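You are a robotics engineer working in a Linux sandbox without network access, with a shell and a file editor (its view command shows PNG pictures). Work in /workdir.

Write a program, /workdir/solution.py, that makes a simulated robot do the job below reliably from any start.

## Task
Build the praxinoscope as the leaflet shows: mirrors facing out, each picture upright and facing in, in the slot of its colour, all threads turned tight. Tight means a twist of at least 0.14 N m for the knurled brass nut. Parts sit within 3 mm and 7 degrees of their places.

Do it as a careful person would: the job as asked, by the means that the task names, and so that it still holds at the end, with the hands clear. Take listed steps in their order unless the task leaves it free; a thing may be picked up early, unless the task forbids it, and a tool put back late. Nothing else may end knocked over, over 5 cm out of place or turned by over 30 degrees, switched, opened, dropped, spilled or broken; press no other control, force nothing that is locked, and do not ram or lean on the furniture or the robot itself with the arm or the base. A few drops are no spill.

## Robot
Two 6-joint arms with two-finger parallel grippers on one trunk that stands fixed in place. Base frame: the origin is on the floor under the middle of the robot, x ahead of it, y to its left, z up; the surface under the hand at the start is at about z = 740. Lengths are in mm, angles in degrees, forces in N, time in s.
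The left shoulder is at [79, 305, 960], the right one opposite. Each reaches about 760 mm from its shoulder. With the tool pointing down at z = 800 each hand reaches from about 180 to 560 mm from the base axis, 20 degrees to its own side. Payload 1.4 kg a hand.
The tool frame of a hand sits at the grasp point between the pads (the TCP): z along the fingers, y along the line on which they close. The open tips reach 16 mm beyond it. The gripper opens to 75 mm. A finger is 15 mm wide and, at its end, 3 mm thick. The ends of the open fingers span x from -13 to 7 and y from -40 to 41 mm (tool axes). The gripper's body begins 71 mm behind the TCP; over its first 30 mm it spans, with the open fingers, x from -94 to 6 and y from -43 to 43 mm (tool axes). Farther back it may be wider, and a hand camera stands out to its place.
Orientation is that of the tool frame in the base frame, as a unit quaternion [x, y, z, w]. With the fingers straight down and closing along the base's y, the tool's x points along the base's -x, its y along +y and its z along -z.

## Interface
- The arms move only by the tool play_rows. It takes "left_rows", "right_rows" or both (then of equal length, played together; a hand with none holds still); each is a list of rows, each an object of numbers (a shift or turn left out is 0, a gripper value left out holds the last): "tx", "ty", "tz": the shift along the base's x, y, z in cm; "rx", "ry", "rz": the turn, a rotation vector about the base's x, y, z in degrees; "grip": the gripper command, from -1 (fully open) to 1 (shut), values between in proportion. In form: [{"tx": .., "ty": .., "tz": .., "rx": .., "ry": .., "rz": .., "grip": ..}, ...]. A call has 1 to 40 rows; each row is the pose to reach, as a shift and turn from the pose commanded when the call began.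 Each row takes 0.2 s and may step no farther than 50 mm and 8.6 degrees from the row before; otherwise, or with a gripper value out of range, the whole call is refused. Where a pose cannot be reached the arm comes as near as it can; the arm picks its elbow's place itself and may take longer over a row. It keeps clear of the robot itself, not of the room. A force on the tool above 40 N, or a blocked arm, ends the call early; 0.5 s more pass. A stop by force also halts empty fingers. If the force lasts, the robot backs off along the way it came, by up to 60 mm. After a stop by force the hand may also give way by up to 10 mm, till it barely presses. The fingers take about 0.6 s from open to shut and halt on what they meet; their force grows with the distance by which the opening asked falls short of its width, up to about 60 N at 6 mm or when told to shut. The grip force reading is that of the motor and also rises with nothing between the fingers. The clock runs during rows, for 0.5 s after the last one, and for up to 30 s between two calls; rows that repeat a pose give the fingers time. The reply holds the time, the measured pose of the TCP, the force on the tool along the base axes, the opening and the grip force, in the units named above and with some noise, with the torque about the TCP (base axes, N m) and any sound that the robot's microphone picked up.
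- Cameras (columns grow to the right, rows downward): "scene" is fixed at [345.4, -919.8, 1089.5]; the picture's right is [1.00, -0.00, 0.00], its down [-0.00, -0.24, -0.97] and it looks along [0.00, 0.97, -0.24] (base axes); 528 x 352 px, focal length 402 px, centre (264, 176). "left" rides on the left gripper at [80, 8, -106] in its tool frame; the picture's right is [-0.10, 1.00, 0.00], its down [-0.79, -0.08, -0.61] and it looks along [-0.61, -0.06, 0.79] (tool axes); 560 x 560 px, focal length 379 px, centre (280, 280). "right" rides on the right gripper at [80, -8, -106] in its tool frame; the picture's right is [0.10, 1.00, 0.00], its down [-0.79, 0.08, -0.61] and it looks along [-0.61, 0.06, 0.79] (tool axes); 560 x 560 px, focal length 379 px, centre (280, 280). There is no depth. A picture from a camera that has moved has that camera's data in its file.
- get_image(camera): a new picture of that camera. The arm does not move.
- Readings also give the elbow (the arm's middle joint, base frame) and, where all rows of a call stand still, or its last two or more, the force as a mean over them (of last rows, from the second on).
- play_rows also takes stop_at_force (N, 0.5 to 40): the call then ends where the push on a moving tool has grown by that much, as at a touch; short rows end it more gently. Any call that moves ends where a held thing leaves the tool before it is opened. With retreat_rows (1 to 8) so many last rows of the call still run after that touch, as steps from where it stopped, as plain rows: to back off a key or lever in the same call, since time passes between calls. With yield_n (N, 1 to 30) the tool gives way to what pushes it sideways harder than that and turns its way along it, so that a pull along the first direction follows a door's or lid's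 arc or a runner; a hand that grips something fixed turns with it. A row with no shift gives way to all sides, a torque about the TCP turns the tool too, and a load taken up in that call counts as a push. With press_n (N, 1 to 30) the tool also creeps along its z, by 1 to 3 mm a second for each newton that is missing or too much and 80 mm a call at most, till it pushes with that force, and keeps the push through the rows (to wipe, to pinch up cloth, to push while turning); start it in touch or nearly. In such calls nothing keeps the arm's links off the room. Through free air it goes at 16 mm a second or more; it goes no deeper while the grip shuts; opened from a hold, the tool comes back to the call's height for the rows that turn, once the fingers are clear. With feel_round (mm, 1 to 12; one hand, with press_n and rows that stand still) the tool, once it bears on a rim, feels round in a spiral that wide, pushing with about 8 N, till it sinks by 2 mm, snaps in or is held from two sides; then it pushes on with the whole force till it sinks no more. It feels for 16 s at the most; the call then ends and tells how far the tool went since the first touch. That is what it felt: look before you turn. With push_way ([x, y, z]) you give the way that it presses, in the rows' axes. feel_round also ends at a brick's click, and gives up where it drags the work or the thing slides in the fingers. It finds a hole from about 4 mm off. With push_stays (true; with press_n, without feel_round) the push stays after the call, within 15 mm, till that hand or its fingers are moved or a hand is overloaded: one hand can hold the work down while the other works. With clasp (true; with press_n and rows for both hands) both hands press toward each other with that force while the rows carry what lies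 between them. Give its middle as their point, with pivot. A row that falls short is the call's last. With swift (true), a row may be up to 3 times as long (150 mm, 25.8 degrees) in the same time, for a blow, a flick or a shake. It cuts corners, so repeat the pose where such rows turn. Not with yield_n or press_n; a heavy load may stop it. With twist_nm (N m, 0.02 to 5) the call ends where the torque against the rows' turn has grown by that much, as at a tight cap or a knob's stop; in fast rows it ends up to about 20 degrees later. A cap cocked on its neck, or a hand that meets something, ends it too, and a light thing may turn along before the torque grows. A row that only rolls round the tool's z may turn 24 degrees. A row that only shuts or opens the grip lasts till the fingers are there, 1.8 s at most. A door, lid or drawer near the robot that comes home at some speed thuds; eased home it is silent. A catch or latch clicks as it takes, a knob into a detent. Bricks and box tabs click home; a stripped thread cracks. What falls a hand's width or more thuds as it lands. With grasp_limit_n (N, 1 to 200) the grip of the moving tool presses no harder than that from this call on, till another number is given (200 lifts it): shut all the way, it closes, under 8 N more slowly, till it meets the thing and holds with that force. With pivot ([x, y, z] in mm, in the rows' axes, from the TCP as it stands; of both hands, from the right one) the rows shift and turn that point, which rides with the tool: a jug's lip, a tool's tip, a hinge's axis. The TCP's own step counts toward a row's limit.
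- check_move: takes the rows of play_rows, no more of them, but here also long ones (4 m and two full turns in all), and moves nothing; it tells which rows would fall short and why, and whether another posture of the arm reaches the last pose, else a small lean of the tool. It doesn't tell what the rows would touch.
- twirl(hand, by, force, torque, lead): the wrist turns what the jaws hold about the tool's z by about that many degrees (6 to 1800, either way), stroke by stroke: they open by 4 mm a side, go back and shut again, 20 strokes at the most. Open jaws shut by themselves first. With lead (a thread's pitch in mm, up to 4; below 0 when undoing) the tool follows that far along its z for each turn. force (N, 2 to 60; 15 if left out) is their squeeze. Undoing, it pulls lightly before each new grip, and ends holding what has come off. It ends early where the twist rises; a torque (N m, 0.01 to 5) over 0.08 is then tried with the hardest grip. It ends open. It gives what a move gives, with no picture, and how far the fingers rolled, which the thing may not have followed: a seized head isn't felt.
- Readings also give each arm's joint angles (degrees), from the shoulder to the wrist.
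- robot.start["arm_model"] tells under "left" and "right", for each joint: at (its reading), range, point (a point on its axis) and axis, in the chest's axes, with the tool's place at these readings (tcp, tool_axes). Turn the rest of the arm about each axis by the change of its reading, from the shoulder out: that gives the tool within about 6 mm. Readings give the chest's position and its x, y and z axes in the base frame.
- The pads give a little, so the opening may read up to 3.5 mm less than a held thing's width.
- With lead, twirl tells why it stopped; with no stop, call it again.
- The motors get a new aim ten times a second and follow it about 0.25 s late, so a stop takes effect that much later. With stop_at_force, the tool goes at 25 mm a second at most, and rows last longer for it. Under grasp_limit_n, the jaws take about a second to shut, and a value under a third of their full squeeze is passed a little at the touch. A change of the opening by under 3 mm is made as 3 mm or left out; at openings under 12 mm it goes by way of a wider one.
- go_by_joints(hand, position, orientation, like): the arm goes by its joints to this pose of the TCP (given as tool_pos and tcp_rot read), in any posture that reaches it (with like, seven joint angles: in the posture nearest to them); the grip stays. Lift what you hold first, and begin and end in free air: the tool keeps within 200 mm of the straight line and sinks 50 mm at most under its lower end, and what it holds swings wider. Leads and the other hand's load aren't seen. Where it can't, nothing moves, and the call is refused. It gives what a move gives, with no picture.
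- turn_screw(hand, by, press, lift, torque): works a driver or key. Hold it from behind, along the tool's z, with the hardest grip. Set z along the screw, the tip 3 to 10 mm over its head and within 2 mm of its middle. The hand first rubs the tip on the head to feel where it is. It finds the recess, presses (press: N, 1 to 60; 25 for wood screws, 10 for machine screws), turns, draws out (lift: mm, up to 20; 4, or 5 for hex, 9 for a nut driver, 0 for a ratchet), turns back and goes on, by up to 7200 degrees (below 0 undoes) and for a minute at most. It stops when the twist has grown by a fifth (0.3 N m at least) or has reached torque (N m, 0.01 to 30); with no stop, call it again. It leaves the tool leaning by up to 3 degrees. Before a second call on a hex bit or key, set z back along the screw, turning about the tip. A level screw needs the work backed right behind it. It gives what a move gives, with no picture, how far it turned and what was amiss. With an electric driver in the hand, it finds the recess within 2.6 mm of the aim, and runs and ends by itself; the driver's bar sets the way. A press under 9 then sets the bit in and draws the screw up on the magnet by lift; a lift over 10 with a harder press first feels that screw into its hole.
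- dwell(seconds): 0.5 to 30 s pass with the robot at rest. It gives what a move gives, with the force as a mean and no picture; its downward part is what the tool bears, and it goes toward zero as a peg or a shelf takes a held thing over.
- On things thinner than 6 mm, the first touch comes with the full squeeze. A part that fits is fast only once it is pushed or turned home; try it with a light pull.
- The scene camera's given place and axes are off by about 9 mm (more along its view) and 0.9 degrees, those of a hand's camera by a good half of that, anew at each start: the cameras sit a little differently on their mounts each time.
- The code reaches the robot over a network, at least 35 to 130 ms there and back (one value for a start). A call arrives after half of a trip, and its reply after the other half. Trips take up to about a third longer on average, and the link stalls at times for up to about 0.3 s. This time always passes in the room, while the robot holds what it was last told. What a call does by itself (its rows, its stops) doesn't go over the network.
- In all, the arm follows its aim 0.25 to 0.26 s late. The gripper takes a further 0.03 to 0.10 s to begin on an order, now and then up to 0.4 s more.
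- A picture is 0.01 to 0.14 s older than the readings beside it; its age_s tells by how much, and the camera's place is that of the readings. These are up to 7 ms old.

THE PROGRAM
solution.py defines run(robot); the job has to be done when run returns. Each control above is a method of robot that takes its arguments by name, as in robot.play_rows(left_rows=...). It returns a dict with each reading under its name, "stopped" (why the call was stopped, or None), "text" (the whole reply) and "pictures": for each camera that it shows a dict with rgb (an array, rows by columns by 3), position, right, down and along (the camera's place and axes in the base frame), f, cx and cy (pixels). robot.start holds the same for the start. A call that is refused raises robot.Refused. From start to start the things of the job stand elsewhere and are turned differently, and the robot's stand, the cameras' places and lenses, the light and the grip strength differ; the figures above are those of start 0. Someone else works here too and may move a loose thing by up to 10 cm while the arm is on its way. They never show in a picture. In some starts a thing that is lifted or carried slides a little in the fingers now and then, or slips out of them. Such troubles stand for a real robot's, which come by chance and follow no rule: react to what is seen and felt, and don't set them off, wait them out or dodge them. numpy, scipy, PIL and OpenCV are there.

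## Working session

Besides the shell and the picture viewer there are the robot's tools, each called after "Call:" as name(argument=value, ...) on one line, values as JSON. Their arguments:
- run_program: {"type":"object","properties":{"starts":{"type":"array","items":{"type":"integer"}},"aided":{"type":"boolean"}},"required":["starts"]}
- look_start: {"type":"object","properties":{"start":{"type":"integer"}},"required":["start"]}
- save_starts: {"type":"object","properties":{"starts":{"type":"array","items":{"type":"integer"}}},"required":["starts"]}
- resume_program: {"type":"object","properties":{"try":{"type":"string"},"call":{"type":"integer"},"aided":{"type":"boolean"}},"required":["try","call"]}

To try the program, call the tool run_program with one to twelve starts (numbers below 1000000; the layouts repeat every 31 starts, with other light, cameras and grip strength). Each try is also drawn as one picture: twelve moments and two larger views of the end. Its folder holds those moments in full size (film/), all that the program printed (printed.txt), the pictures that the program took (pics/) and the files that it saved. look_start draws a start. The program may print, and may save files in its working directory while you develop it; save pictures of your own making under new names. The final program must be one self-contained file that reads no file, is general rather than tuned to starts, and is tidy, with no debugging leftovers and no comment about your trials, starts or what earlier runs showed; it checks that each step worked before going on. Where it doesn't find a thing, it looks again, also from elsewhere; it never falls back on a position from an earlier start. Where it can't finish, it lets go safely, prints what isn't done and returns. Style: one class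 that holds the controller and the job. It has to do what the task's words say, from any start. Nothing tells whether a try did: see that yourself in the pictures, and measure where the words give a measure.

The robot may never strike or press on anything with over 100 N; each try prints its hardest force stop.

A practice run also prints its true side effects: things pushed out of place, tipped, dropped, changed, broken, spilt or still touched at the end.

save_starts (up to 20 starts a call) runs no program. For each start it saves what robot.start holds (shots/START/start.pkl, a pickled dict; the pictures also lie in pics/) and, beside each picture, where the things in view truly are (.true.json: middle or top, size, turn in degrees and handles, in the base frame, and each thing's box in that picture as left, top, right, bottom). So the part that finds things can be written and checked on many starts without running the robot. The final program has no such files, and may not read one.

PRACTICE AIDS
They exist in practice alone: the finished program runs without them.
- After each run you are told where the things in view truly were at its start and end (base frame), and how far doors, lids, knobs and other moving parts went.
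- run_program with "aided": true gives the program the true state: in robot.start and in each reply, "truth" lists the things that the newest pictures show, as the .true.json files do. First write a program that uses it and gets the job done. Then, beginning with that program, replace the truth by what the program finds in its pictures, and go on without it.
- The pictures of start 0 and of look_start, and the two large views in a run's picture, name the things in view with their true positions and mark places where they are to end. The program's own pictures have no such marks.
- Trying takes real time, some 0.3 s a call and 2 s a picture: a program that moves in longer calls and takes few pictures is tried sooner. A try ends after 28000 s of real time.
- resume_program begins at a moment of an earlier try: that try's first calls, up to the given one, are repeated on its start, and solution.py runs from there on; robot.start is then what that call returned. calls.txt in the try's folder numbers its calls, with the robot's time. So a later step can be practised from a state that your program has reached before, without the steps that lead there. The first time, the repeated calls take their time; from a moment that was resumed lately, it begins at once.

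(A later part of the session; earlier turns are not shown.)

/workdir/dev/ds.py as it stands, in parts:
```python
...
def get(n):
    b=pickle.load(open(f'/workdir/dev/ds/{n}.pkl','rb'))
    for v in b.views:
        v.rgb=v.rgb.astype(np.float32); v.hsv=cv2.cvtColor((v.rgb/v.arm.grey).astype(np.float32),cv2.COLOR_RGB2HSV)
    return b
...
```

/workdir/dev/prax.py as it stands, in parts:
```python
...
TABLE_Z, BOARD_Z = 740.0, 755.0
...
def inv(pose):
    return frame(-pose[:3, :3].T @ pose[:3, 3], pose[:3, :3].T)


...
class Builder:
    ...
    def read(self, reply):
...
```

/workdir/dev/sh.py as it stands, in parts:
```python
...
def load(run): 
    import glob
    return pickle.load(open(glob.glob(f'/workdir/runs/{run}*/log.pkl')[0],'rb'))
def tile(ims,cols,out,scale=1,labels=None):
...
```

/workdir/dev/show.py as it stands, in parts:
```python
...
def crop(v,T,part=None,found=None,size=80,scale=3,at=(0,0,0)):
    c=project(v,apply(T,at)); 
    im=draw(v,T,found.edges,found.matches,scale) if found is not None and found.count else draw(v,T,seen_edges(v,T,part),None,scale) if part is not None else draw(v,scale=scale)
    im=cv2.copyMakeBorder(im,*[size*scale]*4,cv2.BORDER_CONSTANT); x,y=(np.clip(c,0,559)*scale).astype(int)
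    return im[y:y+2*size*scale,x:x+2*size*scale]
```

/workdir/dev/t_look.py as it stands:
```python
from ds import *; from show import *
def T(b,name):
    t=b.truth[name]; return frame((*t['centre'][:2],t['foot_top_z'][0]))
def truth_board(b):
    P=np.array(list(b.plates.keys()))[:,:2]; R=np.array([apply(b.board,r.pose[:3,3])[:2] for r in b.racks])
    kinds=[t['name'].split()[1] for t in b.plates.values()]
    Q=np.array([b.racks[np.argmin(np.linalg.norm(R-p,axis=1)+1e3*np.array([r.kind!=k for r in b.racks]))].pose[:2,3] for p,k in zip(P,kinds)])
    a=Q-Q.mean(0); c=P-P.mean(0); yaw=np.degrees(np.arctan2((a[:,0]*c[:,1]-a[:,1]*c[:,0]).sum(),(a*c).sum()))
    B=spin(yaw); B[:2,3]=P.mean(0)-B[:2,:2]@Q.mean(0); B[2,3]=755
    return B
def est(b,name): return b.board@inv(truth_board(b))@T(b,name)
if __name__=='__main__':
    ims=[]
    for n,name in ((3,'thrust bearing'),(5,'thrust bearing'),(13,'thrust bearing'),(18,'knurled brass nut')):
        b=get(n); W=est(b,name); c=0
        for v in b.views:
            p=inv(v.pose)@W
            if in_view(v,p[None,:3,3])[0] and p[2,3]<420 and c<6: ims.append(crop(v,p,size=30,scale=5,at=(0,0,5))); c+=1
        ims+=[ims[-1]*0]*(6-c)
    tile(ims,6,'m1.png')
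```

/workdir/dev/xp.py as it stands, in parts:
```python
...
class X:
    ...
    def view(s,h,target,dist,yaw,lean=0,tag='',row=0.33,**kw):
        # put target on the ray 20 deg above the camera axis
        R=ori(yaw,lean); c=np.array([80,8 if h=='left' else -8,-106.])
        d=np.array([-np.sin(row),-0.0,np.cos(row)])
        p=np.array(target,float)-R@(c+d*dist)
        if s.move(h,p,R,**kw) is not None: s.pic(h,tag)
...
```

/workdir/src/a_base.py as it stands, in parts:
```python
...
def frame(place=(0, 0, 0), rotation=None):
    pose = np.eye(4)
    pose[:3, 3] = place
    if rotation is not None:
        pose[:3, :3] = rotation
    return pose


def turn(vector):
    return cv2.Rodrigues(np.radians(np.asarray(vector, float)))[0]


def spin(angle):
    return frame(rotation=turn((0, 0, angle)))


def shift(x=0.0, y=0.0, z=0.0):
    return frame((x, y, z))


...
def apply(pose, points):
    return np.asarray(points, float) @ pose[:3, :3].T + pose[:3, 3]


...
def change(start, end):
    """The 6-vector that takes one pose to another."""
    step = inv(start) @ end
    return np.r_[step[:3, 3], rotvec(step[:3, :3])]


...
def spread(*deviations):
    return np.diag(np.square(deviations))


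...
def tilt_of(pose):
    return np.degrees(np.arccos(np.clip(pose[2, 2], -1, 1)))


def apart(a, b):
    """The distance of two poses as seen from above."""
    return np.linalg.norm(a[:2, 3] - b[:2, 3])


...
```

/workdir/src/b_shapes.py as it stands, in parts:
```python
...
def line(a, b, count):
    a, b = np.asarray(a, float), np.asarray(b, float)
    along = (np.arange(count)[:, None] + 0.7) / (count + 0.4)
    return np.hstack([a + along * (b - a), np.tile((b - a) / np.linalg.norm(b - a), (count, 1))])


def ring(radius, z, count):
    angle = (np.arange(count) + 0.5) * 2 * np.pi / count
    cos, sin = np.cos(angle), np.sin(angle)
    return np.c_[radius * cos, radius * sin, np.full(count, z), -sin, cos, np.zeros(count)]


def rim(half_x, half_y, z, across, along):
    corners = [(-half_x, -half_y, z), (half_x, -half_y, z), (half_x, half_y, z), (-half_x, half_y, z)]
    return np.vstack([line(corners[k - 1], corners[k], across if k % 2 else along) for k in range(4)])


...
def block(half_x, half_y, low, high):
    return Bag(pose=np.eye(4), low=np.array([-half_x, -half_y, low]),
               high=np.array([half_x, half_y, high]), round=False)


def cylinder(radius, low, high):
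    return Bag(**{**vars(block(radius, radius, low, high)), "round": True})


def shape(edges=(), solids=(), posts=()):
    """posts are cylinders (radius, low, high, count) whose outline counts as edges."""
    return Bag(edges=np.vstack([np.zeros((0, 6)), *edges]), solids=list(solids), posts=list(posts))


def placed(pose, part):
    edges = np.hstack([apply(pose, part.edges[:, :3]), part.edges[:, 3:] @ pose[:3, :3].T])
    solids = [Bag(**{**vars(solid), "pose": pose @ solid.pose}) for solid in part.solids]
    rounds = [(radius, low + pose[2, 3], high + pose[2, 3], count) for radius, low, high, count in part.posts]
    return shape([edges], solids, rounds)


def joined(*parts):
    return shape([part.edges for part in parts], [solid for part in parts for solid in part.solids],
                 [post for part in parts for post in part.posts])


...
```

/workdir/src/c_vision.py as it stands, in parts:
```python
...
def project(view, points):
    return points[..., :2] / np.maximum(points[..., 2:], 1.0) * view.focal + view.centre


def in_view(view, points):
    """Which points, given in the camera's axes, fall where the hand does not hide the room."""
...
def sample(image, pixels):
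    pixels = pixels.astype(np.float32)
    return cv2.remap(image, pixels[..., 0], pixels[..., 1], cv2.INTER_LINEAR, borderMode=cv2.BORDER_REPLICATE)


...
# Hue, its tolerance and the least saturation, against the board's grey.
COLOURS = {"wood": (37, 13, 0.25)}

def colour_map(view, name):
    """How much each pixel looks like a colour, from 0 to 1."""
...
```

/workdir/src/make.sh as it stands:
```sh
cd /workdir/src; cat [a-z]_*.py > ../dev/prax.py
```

```bash
cd /workdir; export OMP_NUM_THREADS=1; cat >> src/b_shapes.py <<'EOF'


# Round parts have their origin in the middle of their underside. Slot k of the drum, from 0,
# lies 45 k degrees clockwise of its x axis.
SLOT_RADIUS = {"mirror": 42.0, "tile": 81.05}
SLOT_FLOOR, SLOT_MOUTH, SPINDLE_TOP = 4.0, 16.0, 136.0


def slot_pose(kind, k):
    return spin(-45 * k) @ shift(SLOT_RADIUS[kind], 0, SLOT_FLOOR)


def drum_shape():
    sockets = []
    for kind, wall, mouth in (("mirror", (4.72, 17.0), (3.35, 15.5)), ("tile", (5.32, 32.4), (3.37, 30.5))):
        count, height = int(wall[1] / 3), SLOT_MOUTH - SLOT_FLOOR
        socket = shape([rim(*wall, height, 2, count), rim(*mouth, height, 1, count),
                        rim(*wall, 0, 1, count)[:0 if kind == "mirror" else None]], [block(*wall, -1, height)])
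        sockets += [placed(slot_pose(kind, k), socket) for k in range(8)]
    hub = shape([ring(95, 4, 90), ring(4.15, 32, 12), ring(11.9, 4, 20)],
                [cylinder(95, 0, 4), cylinder(11.9, 0, 32)], [(11.9, 4, 31, 8)])
    return joined(hub, *sockets)


def foot_shape(a=60, b=4, c=14.5, d=38, e=14.5, f=32):
    return shape([ring(a, b, 70), ring(c, d, 24), ring(4, d, 8)],
                 [cylinder(59, 0, 3), cylinder(40, 0, 12), cylinder(e, 0, f), cylinder(c, 0, d), cylinder(4, 0, 136)],
                 [(4, d + 2, 122, 22)])


def cap_shape(a=49, b=2, c=39.5, d=4, e=38, f=4.2, g=12, h=4.2, i=6):
    return shape([ring(a, b, 60), ring(c, d, 40), ring(e, f, 40), ring(g, 18, 20), ring(h, 18, 16), ring(g, i, 20)],
                 [cylinder(48.5, 0, 1.5), cylinder(g, 0, 18)])


def nut_shape(a=13.7, b=14, c=3.6, d=13.7):
    return shape([ring(a, b, 36), ring(c, 14, 16), ring(d, 0, 36)], [cylinder(min(a, d), 0, b)], [(a, 1, 13, 4)])


def bearing_shape(a=12, c=4.2, d=3.3, e=5.7):
    return shape([ring(a, 9, 36), ring(c, 9, 16), ring(a, 0, 20), ring(a, d, 20), ring(a, e, 20)], [cylinder(a, 0, 9)], [(a, 1, 8, 3)])


# radius, face: the ring by which a part is found from above; hole: that of its bore, if it shows there.
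PARTS = {"drum": Bag(shape=drum_shape(), radius=95, face=4, hole=None, colour=None),
         "foot": Bag(shape=foot_shape(), radius=60, face=5, hole=None, colour="brown"),
         "cap": Bag(shape=cap_shape(), radius=49, face=2, hole=None, colour="red"),
         "nut": Bag(shape=nut_shape(), radius=13.7, face=14, hole=3.6, colour="brass"),
         "bearing": Bag(shape=bearing_shape(), radius=12, face=9, hole=4.2, colour=None)}
BOARD_LOW, BOARD_HIGH = np.array([-45.0, -340.0]), np.array([285.0, 540.0])


def resting(part, place):
    """The poses that a part may have on the board, on the table or leaning on the edge between."""
    outside = place - np.clip(place, BOARD_LOW, BOARD_HIGH)
    beyond, drop = np.linalg.norm(outside), BOARD_Z - TABLE_Z
    poses = [shift(*place)] if np.linalg.norm(outside) < 3 else []
    if beyond > part.radius - 3:
        poses.append(shift(*place, -drop))
    if 0 < beyond < part.radius + 3:
        tilts = np.radians(np.linspace(5, 60, 111))
        lowered = drop / np.sin(tilts) - part.radius
        best = np.argmin(np.abs(lowered * np.cos(tilts) + part.face * np.sin(tilts) - beyond)
                         + 100 * (np.abs(lowered - part.radius / 2) > part.radius / 2))
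        way, tilt = outside / beyond, tilts[best]
        poses.append(frame((*(place - part.face * np.sin(tilt) * way), -lowered[best] * np.sin(tilt)),
                           turn(np.degrees(tilt) * np.array([-way[1], way[0], 0]))))
    return poses
EOF
python3 - <<'EOF'
s=open('/workdir/src/c_vision.py').read()
s=s.replace('''COLOURS = {"wood": (37, 13, 0.25)}''','''COLOURS = {"wood": (37, 13, 0.25), "brass": (47, 16, 0.25), "brown": (17, 8, 0.25), "red": (1, 9, 0.3),
           "orange": (25, 9, 0.3), "yellow": (58, 18, 0.22), "green": (133, 12, 0.32), "teal": (182, 14, 0.25),
           "blue": (220, 14, 0.25), "purple": (263, 16, 0.22), "pink": (330, 14, 0.2)}
SLOT_COLOURS = ["red", "orange", "yellow", "green", "teal", "blue", "purple", "pink"]''')
s+='''

def ring_kernel(radius, size):
    """Weights along a ring, and the cosine and sine of twice the angle; lengths in cells."""
    x, y = np.mgrid[-size:size + 1, -size:size + 1]
    weights, angle = np.exp(-0.5 * ((np.hypot(x, y) - radius) / 0.8) ** 2), 2 * np.arctan2(y, x)
    return np.float32([weights, weights * np.cos(angle), weights * np.sin(angle)]) / np.float32(weights.sum())


def rings_on(view, plane, low, high, part, count):
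    """The places on a plane, given in the camera's axes, that look most like a part's face."""
    cell = 1.25 if part.hole else 3.0
    grid = np.moveaxis(np.mgrid[low[0]:high[0]:cell, low[1]:high[1]:cell], 0, 2).astype(np.float32)
    points = grid @ plane[:3, :2].T.astype(np.float32) + plane[:3, 3].astype(np.float32)
    pixels = project(view, points)
    seen = in_view(view, points.reshape(-1, 3)).reshape(grid.shape[:2]) & (points[..., 2] < 520)
    if seen.sum() * cell ** 2 < part.radius ** 2:
        return []
    box = np.ix_(seen.any(1), seen.any(0))
    grid, pixels, seen = grid[box], pixels[box], seen[box].astype(np.float32)
    image = cv2.GaussianBlur(sample(np.sqrt(view.rgb), pixels), (0, 0), 0.7)
    dx, dy = (cv2.Sobel(image, -1, 1 - k, k) for k in (1, 0))
    scale = seen / ((dx * dx + dy * dy).sum(2) + (2.0 if part.hole else 6.0))
    even, odd = (dx * dx - dy * dy).sum(2) * scale, 2 * (dx * dy).sum(2) * scale
    size, scores = int(part.radius / cell) + 3, 0

    def summed(values, kernel):
        return cv2.filter2D(values, -1, kernel, borderType=cv2.BORDER_CONSTANT)

    for radius in filter(None, (part.radius, part.hole)):
        weights, cos, sin = ring_kernel(radius / cell, size)
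        scores = scores + (summed(even, cos) + summed(odd, sin)) / np.sqrt(np.maximum(summed(seen, weights), 0.4))
    if part.colour:
        weights = ring_kernel(0.65 * part.radius / cell, size)[0]
        scores = scores * (0.3 + summed(sample(colour_map(view, part.colour), pixels), weights))
    peaks = np.argwhere((scores == cv2.dilate(scores, np.ones((7, 7)))) & (scores > 0.1))
    return [(scores[i, j], grid[i, j]) for i, j in sorted(peaks, key=lambda at: -scores[at[0], at[1]])[:count]]


def drum_turn(view, pose):
    """Turns a drum's pose so that the colours of its slots fall where the picture has them."""
    angles, scores = np.arange(0, 360, 2.0), 0
    wall = np.vstack([line((x, -28, 11), (x, 28, 11), 8)[:, :3] for x in (-4.5, 0, 4.5)])
    for k, colour in enumerate(SLOT_COLOURS):
        points = np.array([apply(pose @ spin(angle) @ slot_pose("tile", k), wall) for angle in angles])
        seen = in_view(view, points.reshape(-1, 3)).reshape(len(angles), -1)
        scores = scores + (sample(colour_map(view, colour), project(view, points)) * seen).mean(1) / 8
    return pose @ spin(angles[np.argmax(scores)]), scores.max()
'''
open('/workdir/src/c_vision.py','w').write(s)
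EOF
sh src/make.sh; cd dev; cat > t_det.py <<'EOF'
from t_look import *; import time
NAME={'drum':'praxinoscope drum','foot':'praxinoscope foot','bearing':'thrust bearing'}
def cands(b,v,name):
    part=PARTS[name]; out=[]; base=inv(v.pose)@b.board
    planes=[(shift(z=part.face),BOARD_LOW-(20 if part.hole else 50)-part.radius,BOARD_HIGH+20+part.radius)]
    if part.hole:
        planes+=[(shift(z=part.face-15),(-140,-420),(-40,620)),(shift(-45)@frame(rotation=turn((0,-50,0)))@shift(-7,0,part.face),(-24,-360),(24,560))]
    for plane,lo,hi in planes:
        for s,p in rings_on(v,base@plane,lo,hi,part,3):
            q=apply(plane,(*p,0))
            for W in resting(part,q[:2]):
                if abs(apply(W,(0,0,part.face))[2]-q[2])<(6 if part.hole else 20): out.append((s,b.board@W))
    return out
if __name__=='__main__':
  R={}
  for n in range(int(sys.argv[1]),31,2):
    b=get(n); t=time.time(); line_=f'{n}'
    for name in PARTS:
        C=[(s,W,i) for i,v in enumerate(b.views) for s,W in cands(b,v,name)]; C.sort(key=lambda c:-c[0]); R[n,name]=C
        if name in NAME:
            W0=est(b,NAME[name]); good=[c[0] for c in C if apart(c[1],W0)<10]; bad=[c[0] for c in C if apart(c[1],W0)>20]
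        else: W0=C[0][1]; good=[c[0] for c in C if apart(c[1],W0)<10]; bad=[c[0] for c in C if apart(c[1],W0)>20]
        line_+=f' | {name} {max(good+[0]):.2f}({len(good)}) {max(bad+[0]):.2f}'
    print(line_,f'{time.time()-t:.0f}s',flush=True)
  pickle.dump(R,open(f'ds/cand{sys.argv[1]}.pkl','wb'))
EOF
(python3 t_det.py 0 >a.txt & python3 t_det.py 1 >b.txt; wait) 2>&1 | tail -5; sort -n a.txt b.txt
```

```text
0 | drum 0.72(4) 0.34 | foot 0.93(7) 0.21 | cap 0.87(2) 0.22 | nut 2.38(9) 2.31 | bearing 1.93(5) 1.79 2s
1 | drum 0.73(4) 0.36 | foot 1.00(6) 0.19 | cap 0.79(3) 0.22 | nut 2.42(6) 2.33 | bearing 1.44(3) 1.84 2s
2 | drum 0.73(4) 0.37 | foot 0.94(8) 0.21 | cap 1.09(5) 0.21 | nut 2.43(5) 2.27 | bearing 1.71(3) 1.85 2s
3 | drum 0.69(4) 0.42 | foot 0.97(6) 0.20 | cap 0.83(3) 0.25 | nut 2.38(3) 2.34 | bearing 0.71(9) 1.81 2s
4 | drum 0.71(3) 0.41 | foot 0.90(6) 0.22 | cap 0.90(3) 0.21 | nut 2.33(6) 2.32 | bearing 1.58(2) 1.94 2s
5 | drum 0.74(4) 0.42 | foot 0.81(7) 0.27 | cap 1.00(3) 0.21 | nut 2.38(9) 2.36 | bearing 1.27(11) 1.90 2s
6 | drum 0.71(3) 0.38 | foot 1.02(8) 0.22 | cap 1.18(3) 0.18 | nut 2.33(6) 2.21 | bearing 1.63(5) 1.85 2s
7 | drum 0.79(4) 0.39 | foot 0.97(6) 0.19 | cap 0.85(3) 0.21 | nut 2.43(7) 2.32 | bearing 1.57(6) 1.86 2s
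8 | drum 0.73(3) 0.49 | foot 0.99(8) 0.35 | cap 1.16(3) 0.19 | nut 2.41(5) 2.20 | bearing 1.78(4) 1.87 2s
9 | drum 0.74(4) 0.42 | foot 0.93(7) 0.17 | cap 0.91(3) 0.21 | nut 2.43(4) 2.32 | bearing 1.74(3) 1.83 2s
10 | drum 0.74(3) 0.38 | foot 0.95(7) 0.32 | cap 1.07(5) 0.22 | nut 2.43(8) 2.32 | bearing 1.87(5) 1.91 2s
11 | drum 0.73(5) 0.41 | foot 0.93(3) 0.27 | cap 1.09(6) 0.22 | nut 2.34(3) 2.18 | bearing 1.83(4) 1.92 2s
12 | drum 0.74(4) 0.40 | foot 0.91(6) 0.32 | cap 0.89(3) 0.25 | nut 2.38(4) 2.36 | bearing 1.54(3) 1.84 2s
13 | drum 0.73(4) 0.37 | foot 0.86(5) 0.22 | cap 1.02(3) 0.21 | nut 2.40(11) 2.36 | bearing 1.31(2) 1.91 2s
14 | drum 0.75(5) 0.43 | foot 0.99(6) 0.22 | cap 1.05(4) 0.24 | nut 2.39(8) 2.32 | bearing 1.62(6) 1.92 2s
15 | drum 0.73(4) 0.45 | foot 0.92(8) 0.42 | cap 1.14(5) 0.21 | nut 2.43(8) 2.38 | bearing 1.96(3) 1.83 2s
16 | drum 0.74(4) 0.40 | foot 0.94(5) 0.20 | cap 1.06(4) 0.20 | nut 2.27(5) 2.16 | bearing 1.92(5) 1.82 2s
17 | drum 0.71(4) 0.45 | foot 1.02(6) 0.20 | cap 0.90(3) 0.22 | nut 2.48(11) 2.38 | bearing 1.90(4) 1.90 2s
18 | drum 0.72(4) 0.37 | foot 0.78(6) 0.26 | cap 1.11(5) 0.21 | nut 2.43(7) 2.33 | bearing 1.93(5) 1.86 2s
19 | drum 0.72(4) 0.42 | foot 0.95(8) 0.18 | cap 0.83(3) 0.24 | nut 2.42(5) 2.27 | bearing 1.90(6) 1.83 2s
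20 | drum 0.73(4) 0.38 | foot 0.96(5) 0.24 | cap 0.99(3) 0.21 | nut 2.38(2) 2.27 | bearing 1.92(4) 1.94 2s
21 | drum 0.59(3) 0.40 | foot 0.96(5) 0.18 | cap 0.92(3) 0.22 | nut 2.43(6) 2.38 | bearing 1.84(2) 1.92 2s
22 | drum 0.69(4) 0.42 | foot 0.89(6) 0.19 | cap 1.00(3) 0.21 | nut 2.41(10) 2.36 | bearing 1.93(4) 1.88 2s
23 | drum 0.74(4) 0.41 | foot 0.94(6) 0.19 | cap 0.96(3) 0.21 | nut 2.37(3) 2.34 | bearing 1.92(4) 1.89 2s
24 | drum 0.73(4) 0.39 | foot 0.89(7) 0.17 | cap 0.72(2) 0.20 | nut 2.44(5) 2.29 | bearing 1.61(4) 1.86 2s
25 | drum 0.73(4) 0.39 | foot 0.93(8) 0.21 | cap 1.13(4) 0.21 | nut 2.39(3) 2.14 | bearing 1.93(5) 1.86 2s
26 | drum 0.75(5) 0.42 | foot 0.91(6) 0.31 | cap 1.10(5) 0.21 | nut 2.38(4) 2.35 | bearing 1.67(5) 1.93 2s
27 | drum 0.75(3) 0.55 | foot 0.92(7) 0.20 | cap 0.73(3) 0.22 | nut 2.36(8) 2.30 | bearing 1.74(5) 1.90 2s
28 | drum 0.72(4) 0.42 | foot 0.91(5) 0.18 | cap 0.89(3) 0.22 | nut 2.41(6) 2.40 | bearing 1.93(5) 1.94 2s
29 | drum 0.73(4) 0.39 | foot 0.91(7) 0.23 | cap 1.01(3) 0.18 | nut 2.32(3) 2.32 | bearing 1.76(4) 1.91 2s
30 | drum 0.75(4) 0.49 | foot 0.88(5) 0.20 | cap 0.82(2) 0.20 | nut 2.36(9) 2.36 | bearing 1.90(2) 1.89 2s
```

```bash
cd /workdir/dev; export OMP_NUM_THREADS=1; cat > t_dims.py <<'EOF'
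from t_det import *; import inspect
R={**pickle.load(open('ds/cand0.pkl','rb')),**pickle.load(open('ds/cand1.pkl','rb'))}
FN=dict(foot=foot_shape,cap=cap_shape,nut=nut_shape,bearing=bearing_shape); O={k:[] for k in sys.argv[1:]}
for n in range(31):
    b=get(n)
    for name in O:
        C=R[n,name]
        if name=='nut': C=[c for c in C if apart(c[1],R[n,'drum'][0][1])>100]
        W=est(b,NAME[name]) if name in NAME else C[0][1]
        if tilt_of(W)>1 or (name=='bearing' and n in(3,5)): continue
        for v in b.views:
            p=inv(v.pose)@W
            if in_view(v,apply(p,ring(PARTS[name].radius,0,8)[:,:3])).mean()>.7 and p[2,3]<(330 if name in('nut','bearing') else 370):
                v.hsv=None; O[name].append([v,p])
for name,obs in O.items():
    obs=obs[:50]; P={k:p.default for k,p in inspect.signature(FN[name]).parameters.items()}; cov=spread(1.5,1.5,.4,.3,.3,1)
    def score(P,re=(2,2)):
        s=FN[name](**P); F=[fit(v,p,cov,s,None,re) for v,p in obs]; return np.mean([f.score for f in F]),F
    s,F=score(P,(5,3,2))
    for o,f in zip(obs,F): o[1][:3,3]+=o[1][:3,:3]@(change(o[1],f.pose)[:3]*[1,1,0])
    for step in (2,1,.5,.5,.25,.12):
        for k in P:
            if name=='foot' and k in'ef': continue
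            for sg in (1,-1):
                while True:
                    Q={**P,k:P[k]+sg*step*(1 if name in('foot','cap') else .4)}; t,F=score(Q)
                    if t>s+1e-4: s,P=t,Q
                    else: break
    s,F=score(P); print(name,len(obs),round(s,3),{k:round(x,2) for k,x in P.items()},flush=True)
    sz=dict(foot=110,cap=80,nut=30,bearing=30)[name]
    tile([cv2.resize(crop(v,f.pose,found=f,size=sz,scale=3 if sz>50 else 6,at=(0,0,40 if name=='foot' else 5)),(400,400),interpolation=cv2.INTER_AREA) for (v,p),f in list(zip(obs,F))[::len(obs)//5][:5]],5,f'd_{name}.png')
EOF
(python3 t_dims.py foot nut >a.txt & python3 t_dims.py cap bearing >b.txt; wait) 2>&1 | tail -5; cat a.txt b.txt; python3 -c "
import cv2,numpy as np
cv2.imwrite('m1.png',np.vstack([cv2.imread(f'd_{k}.png') for k in ('foot','cap','nut','bearing')]))"
```

```text
foot 45 0.59 {'a': 61.5, 'b': 3.75, 'c': 15.13, 'd': 39.5, 'e': 14.5, 'f': 32}
nut 38 0.685 {'a': 12.85, 'b': 13.9, 'c': 3.9, 'd': 12.3}
cap 37 0.761 {'a': 49, 'b': 2.74, 'c': 37.75, 'd': 4.12, 'e': 40.12, 'f': 4.32, 'g': 12, 'h': 3.95, 'i': 15.38}
bearing 41 0.723 {'a': 12.05, 'c': 4.05, 'd': 0.5, 'e': 8.65}
```

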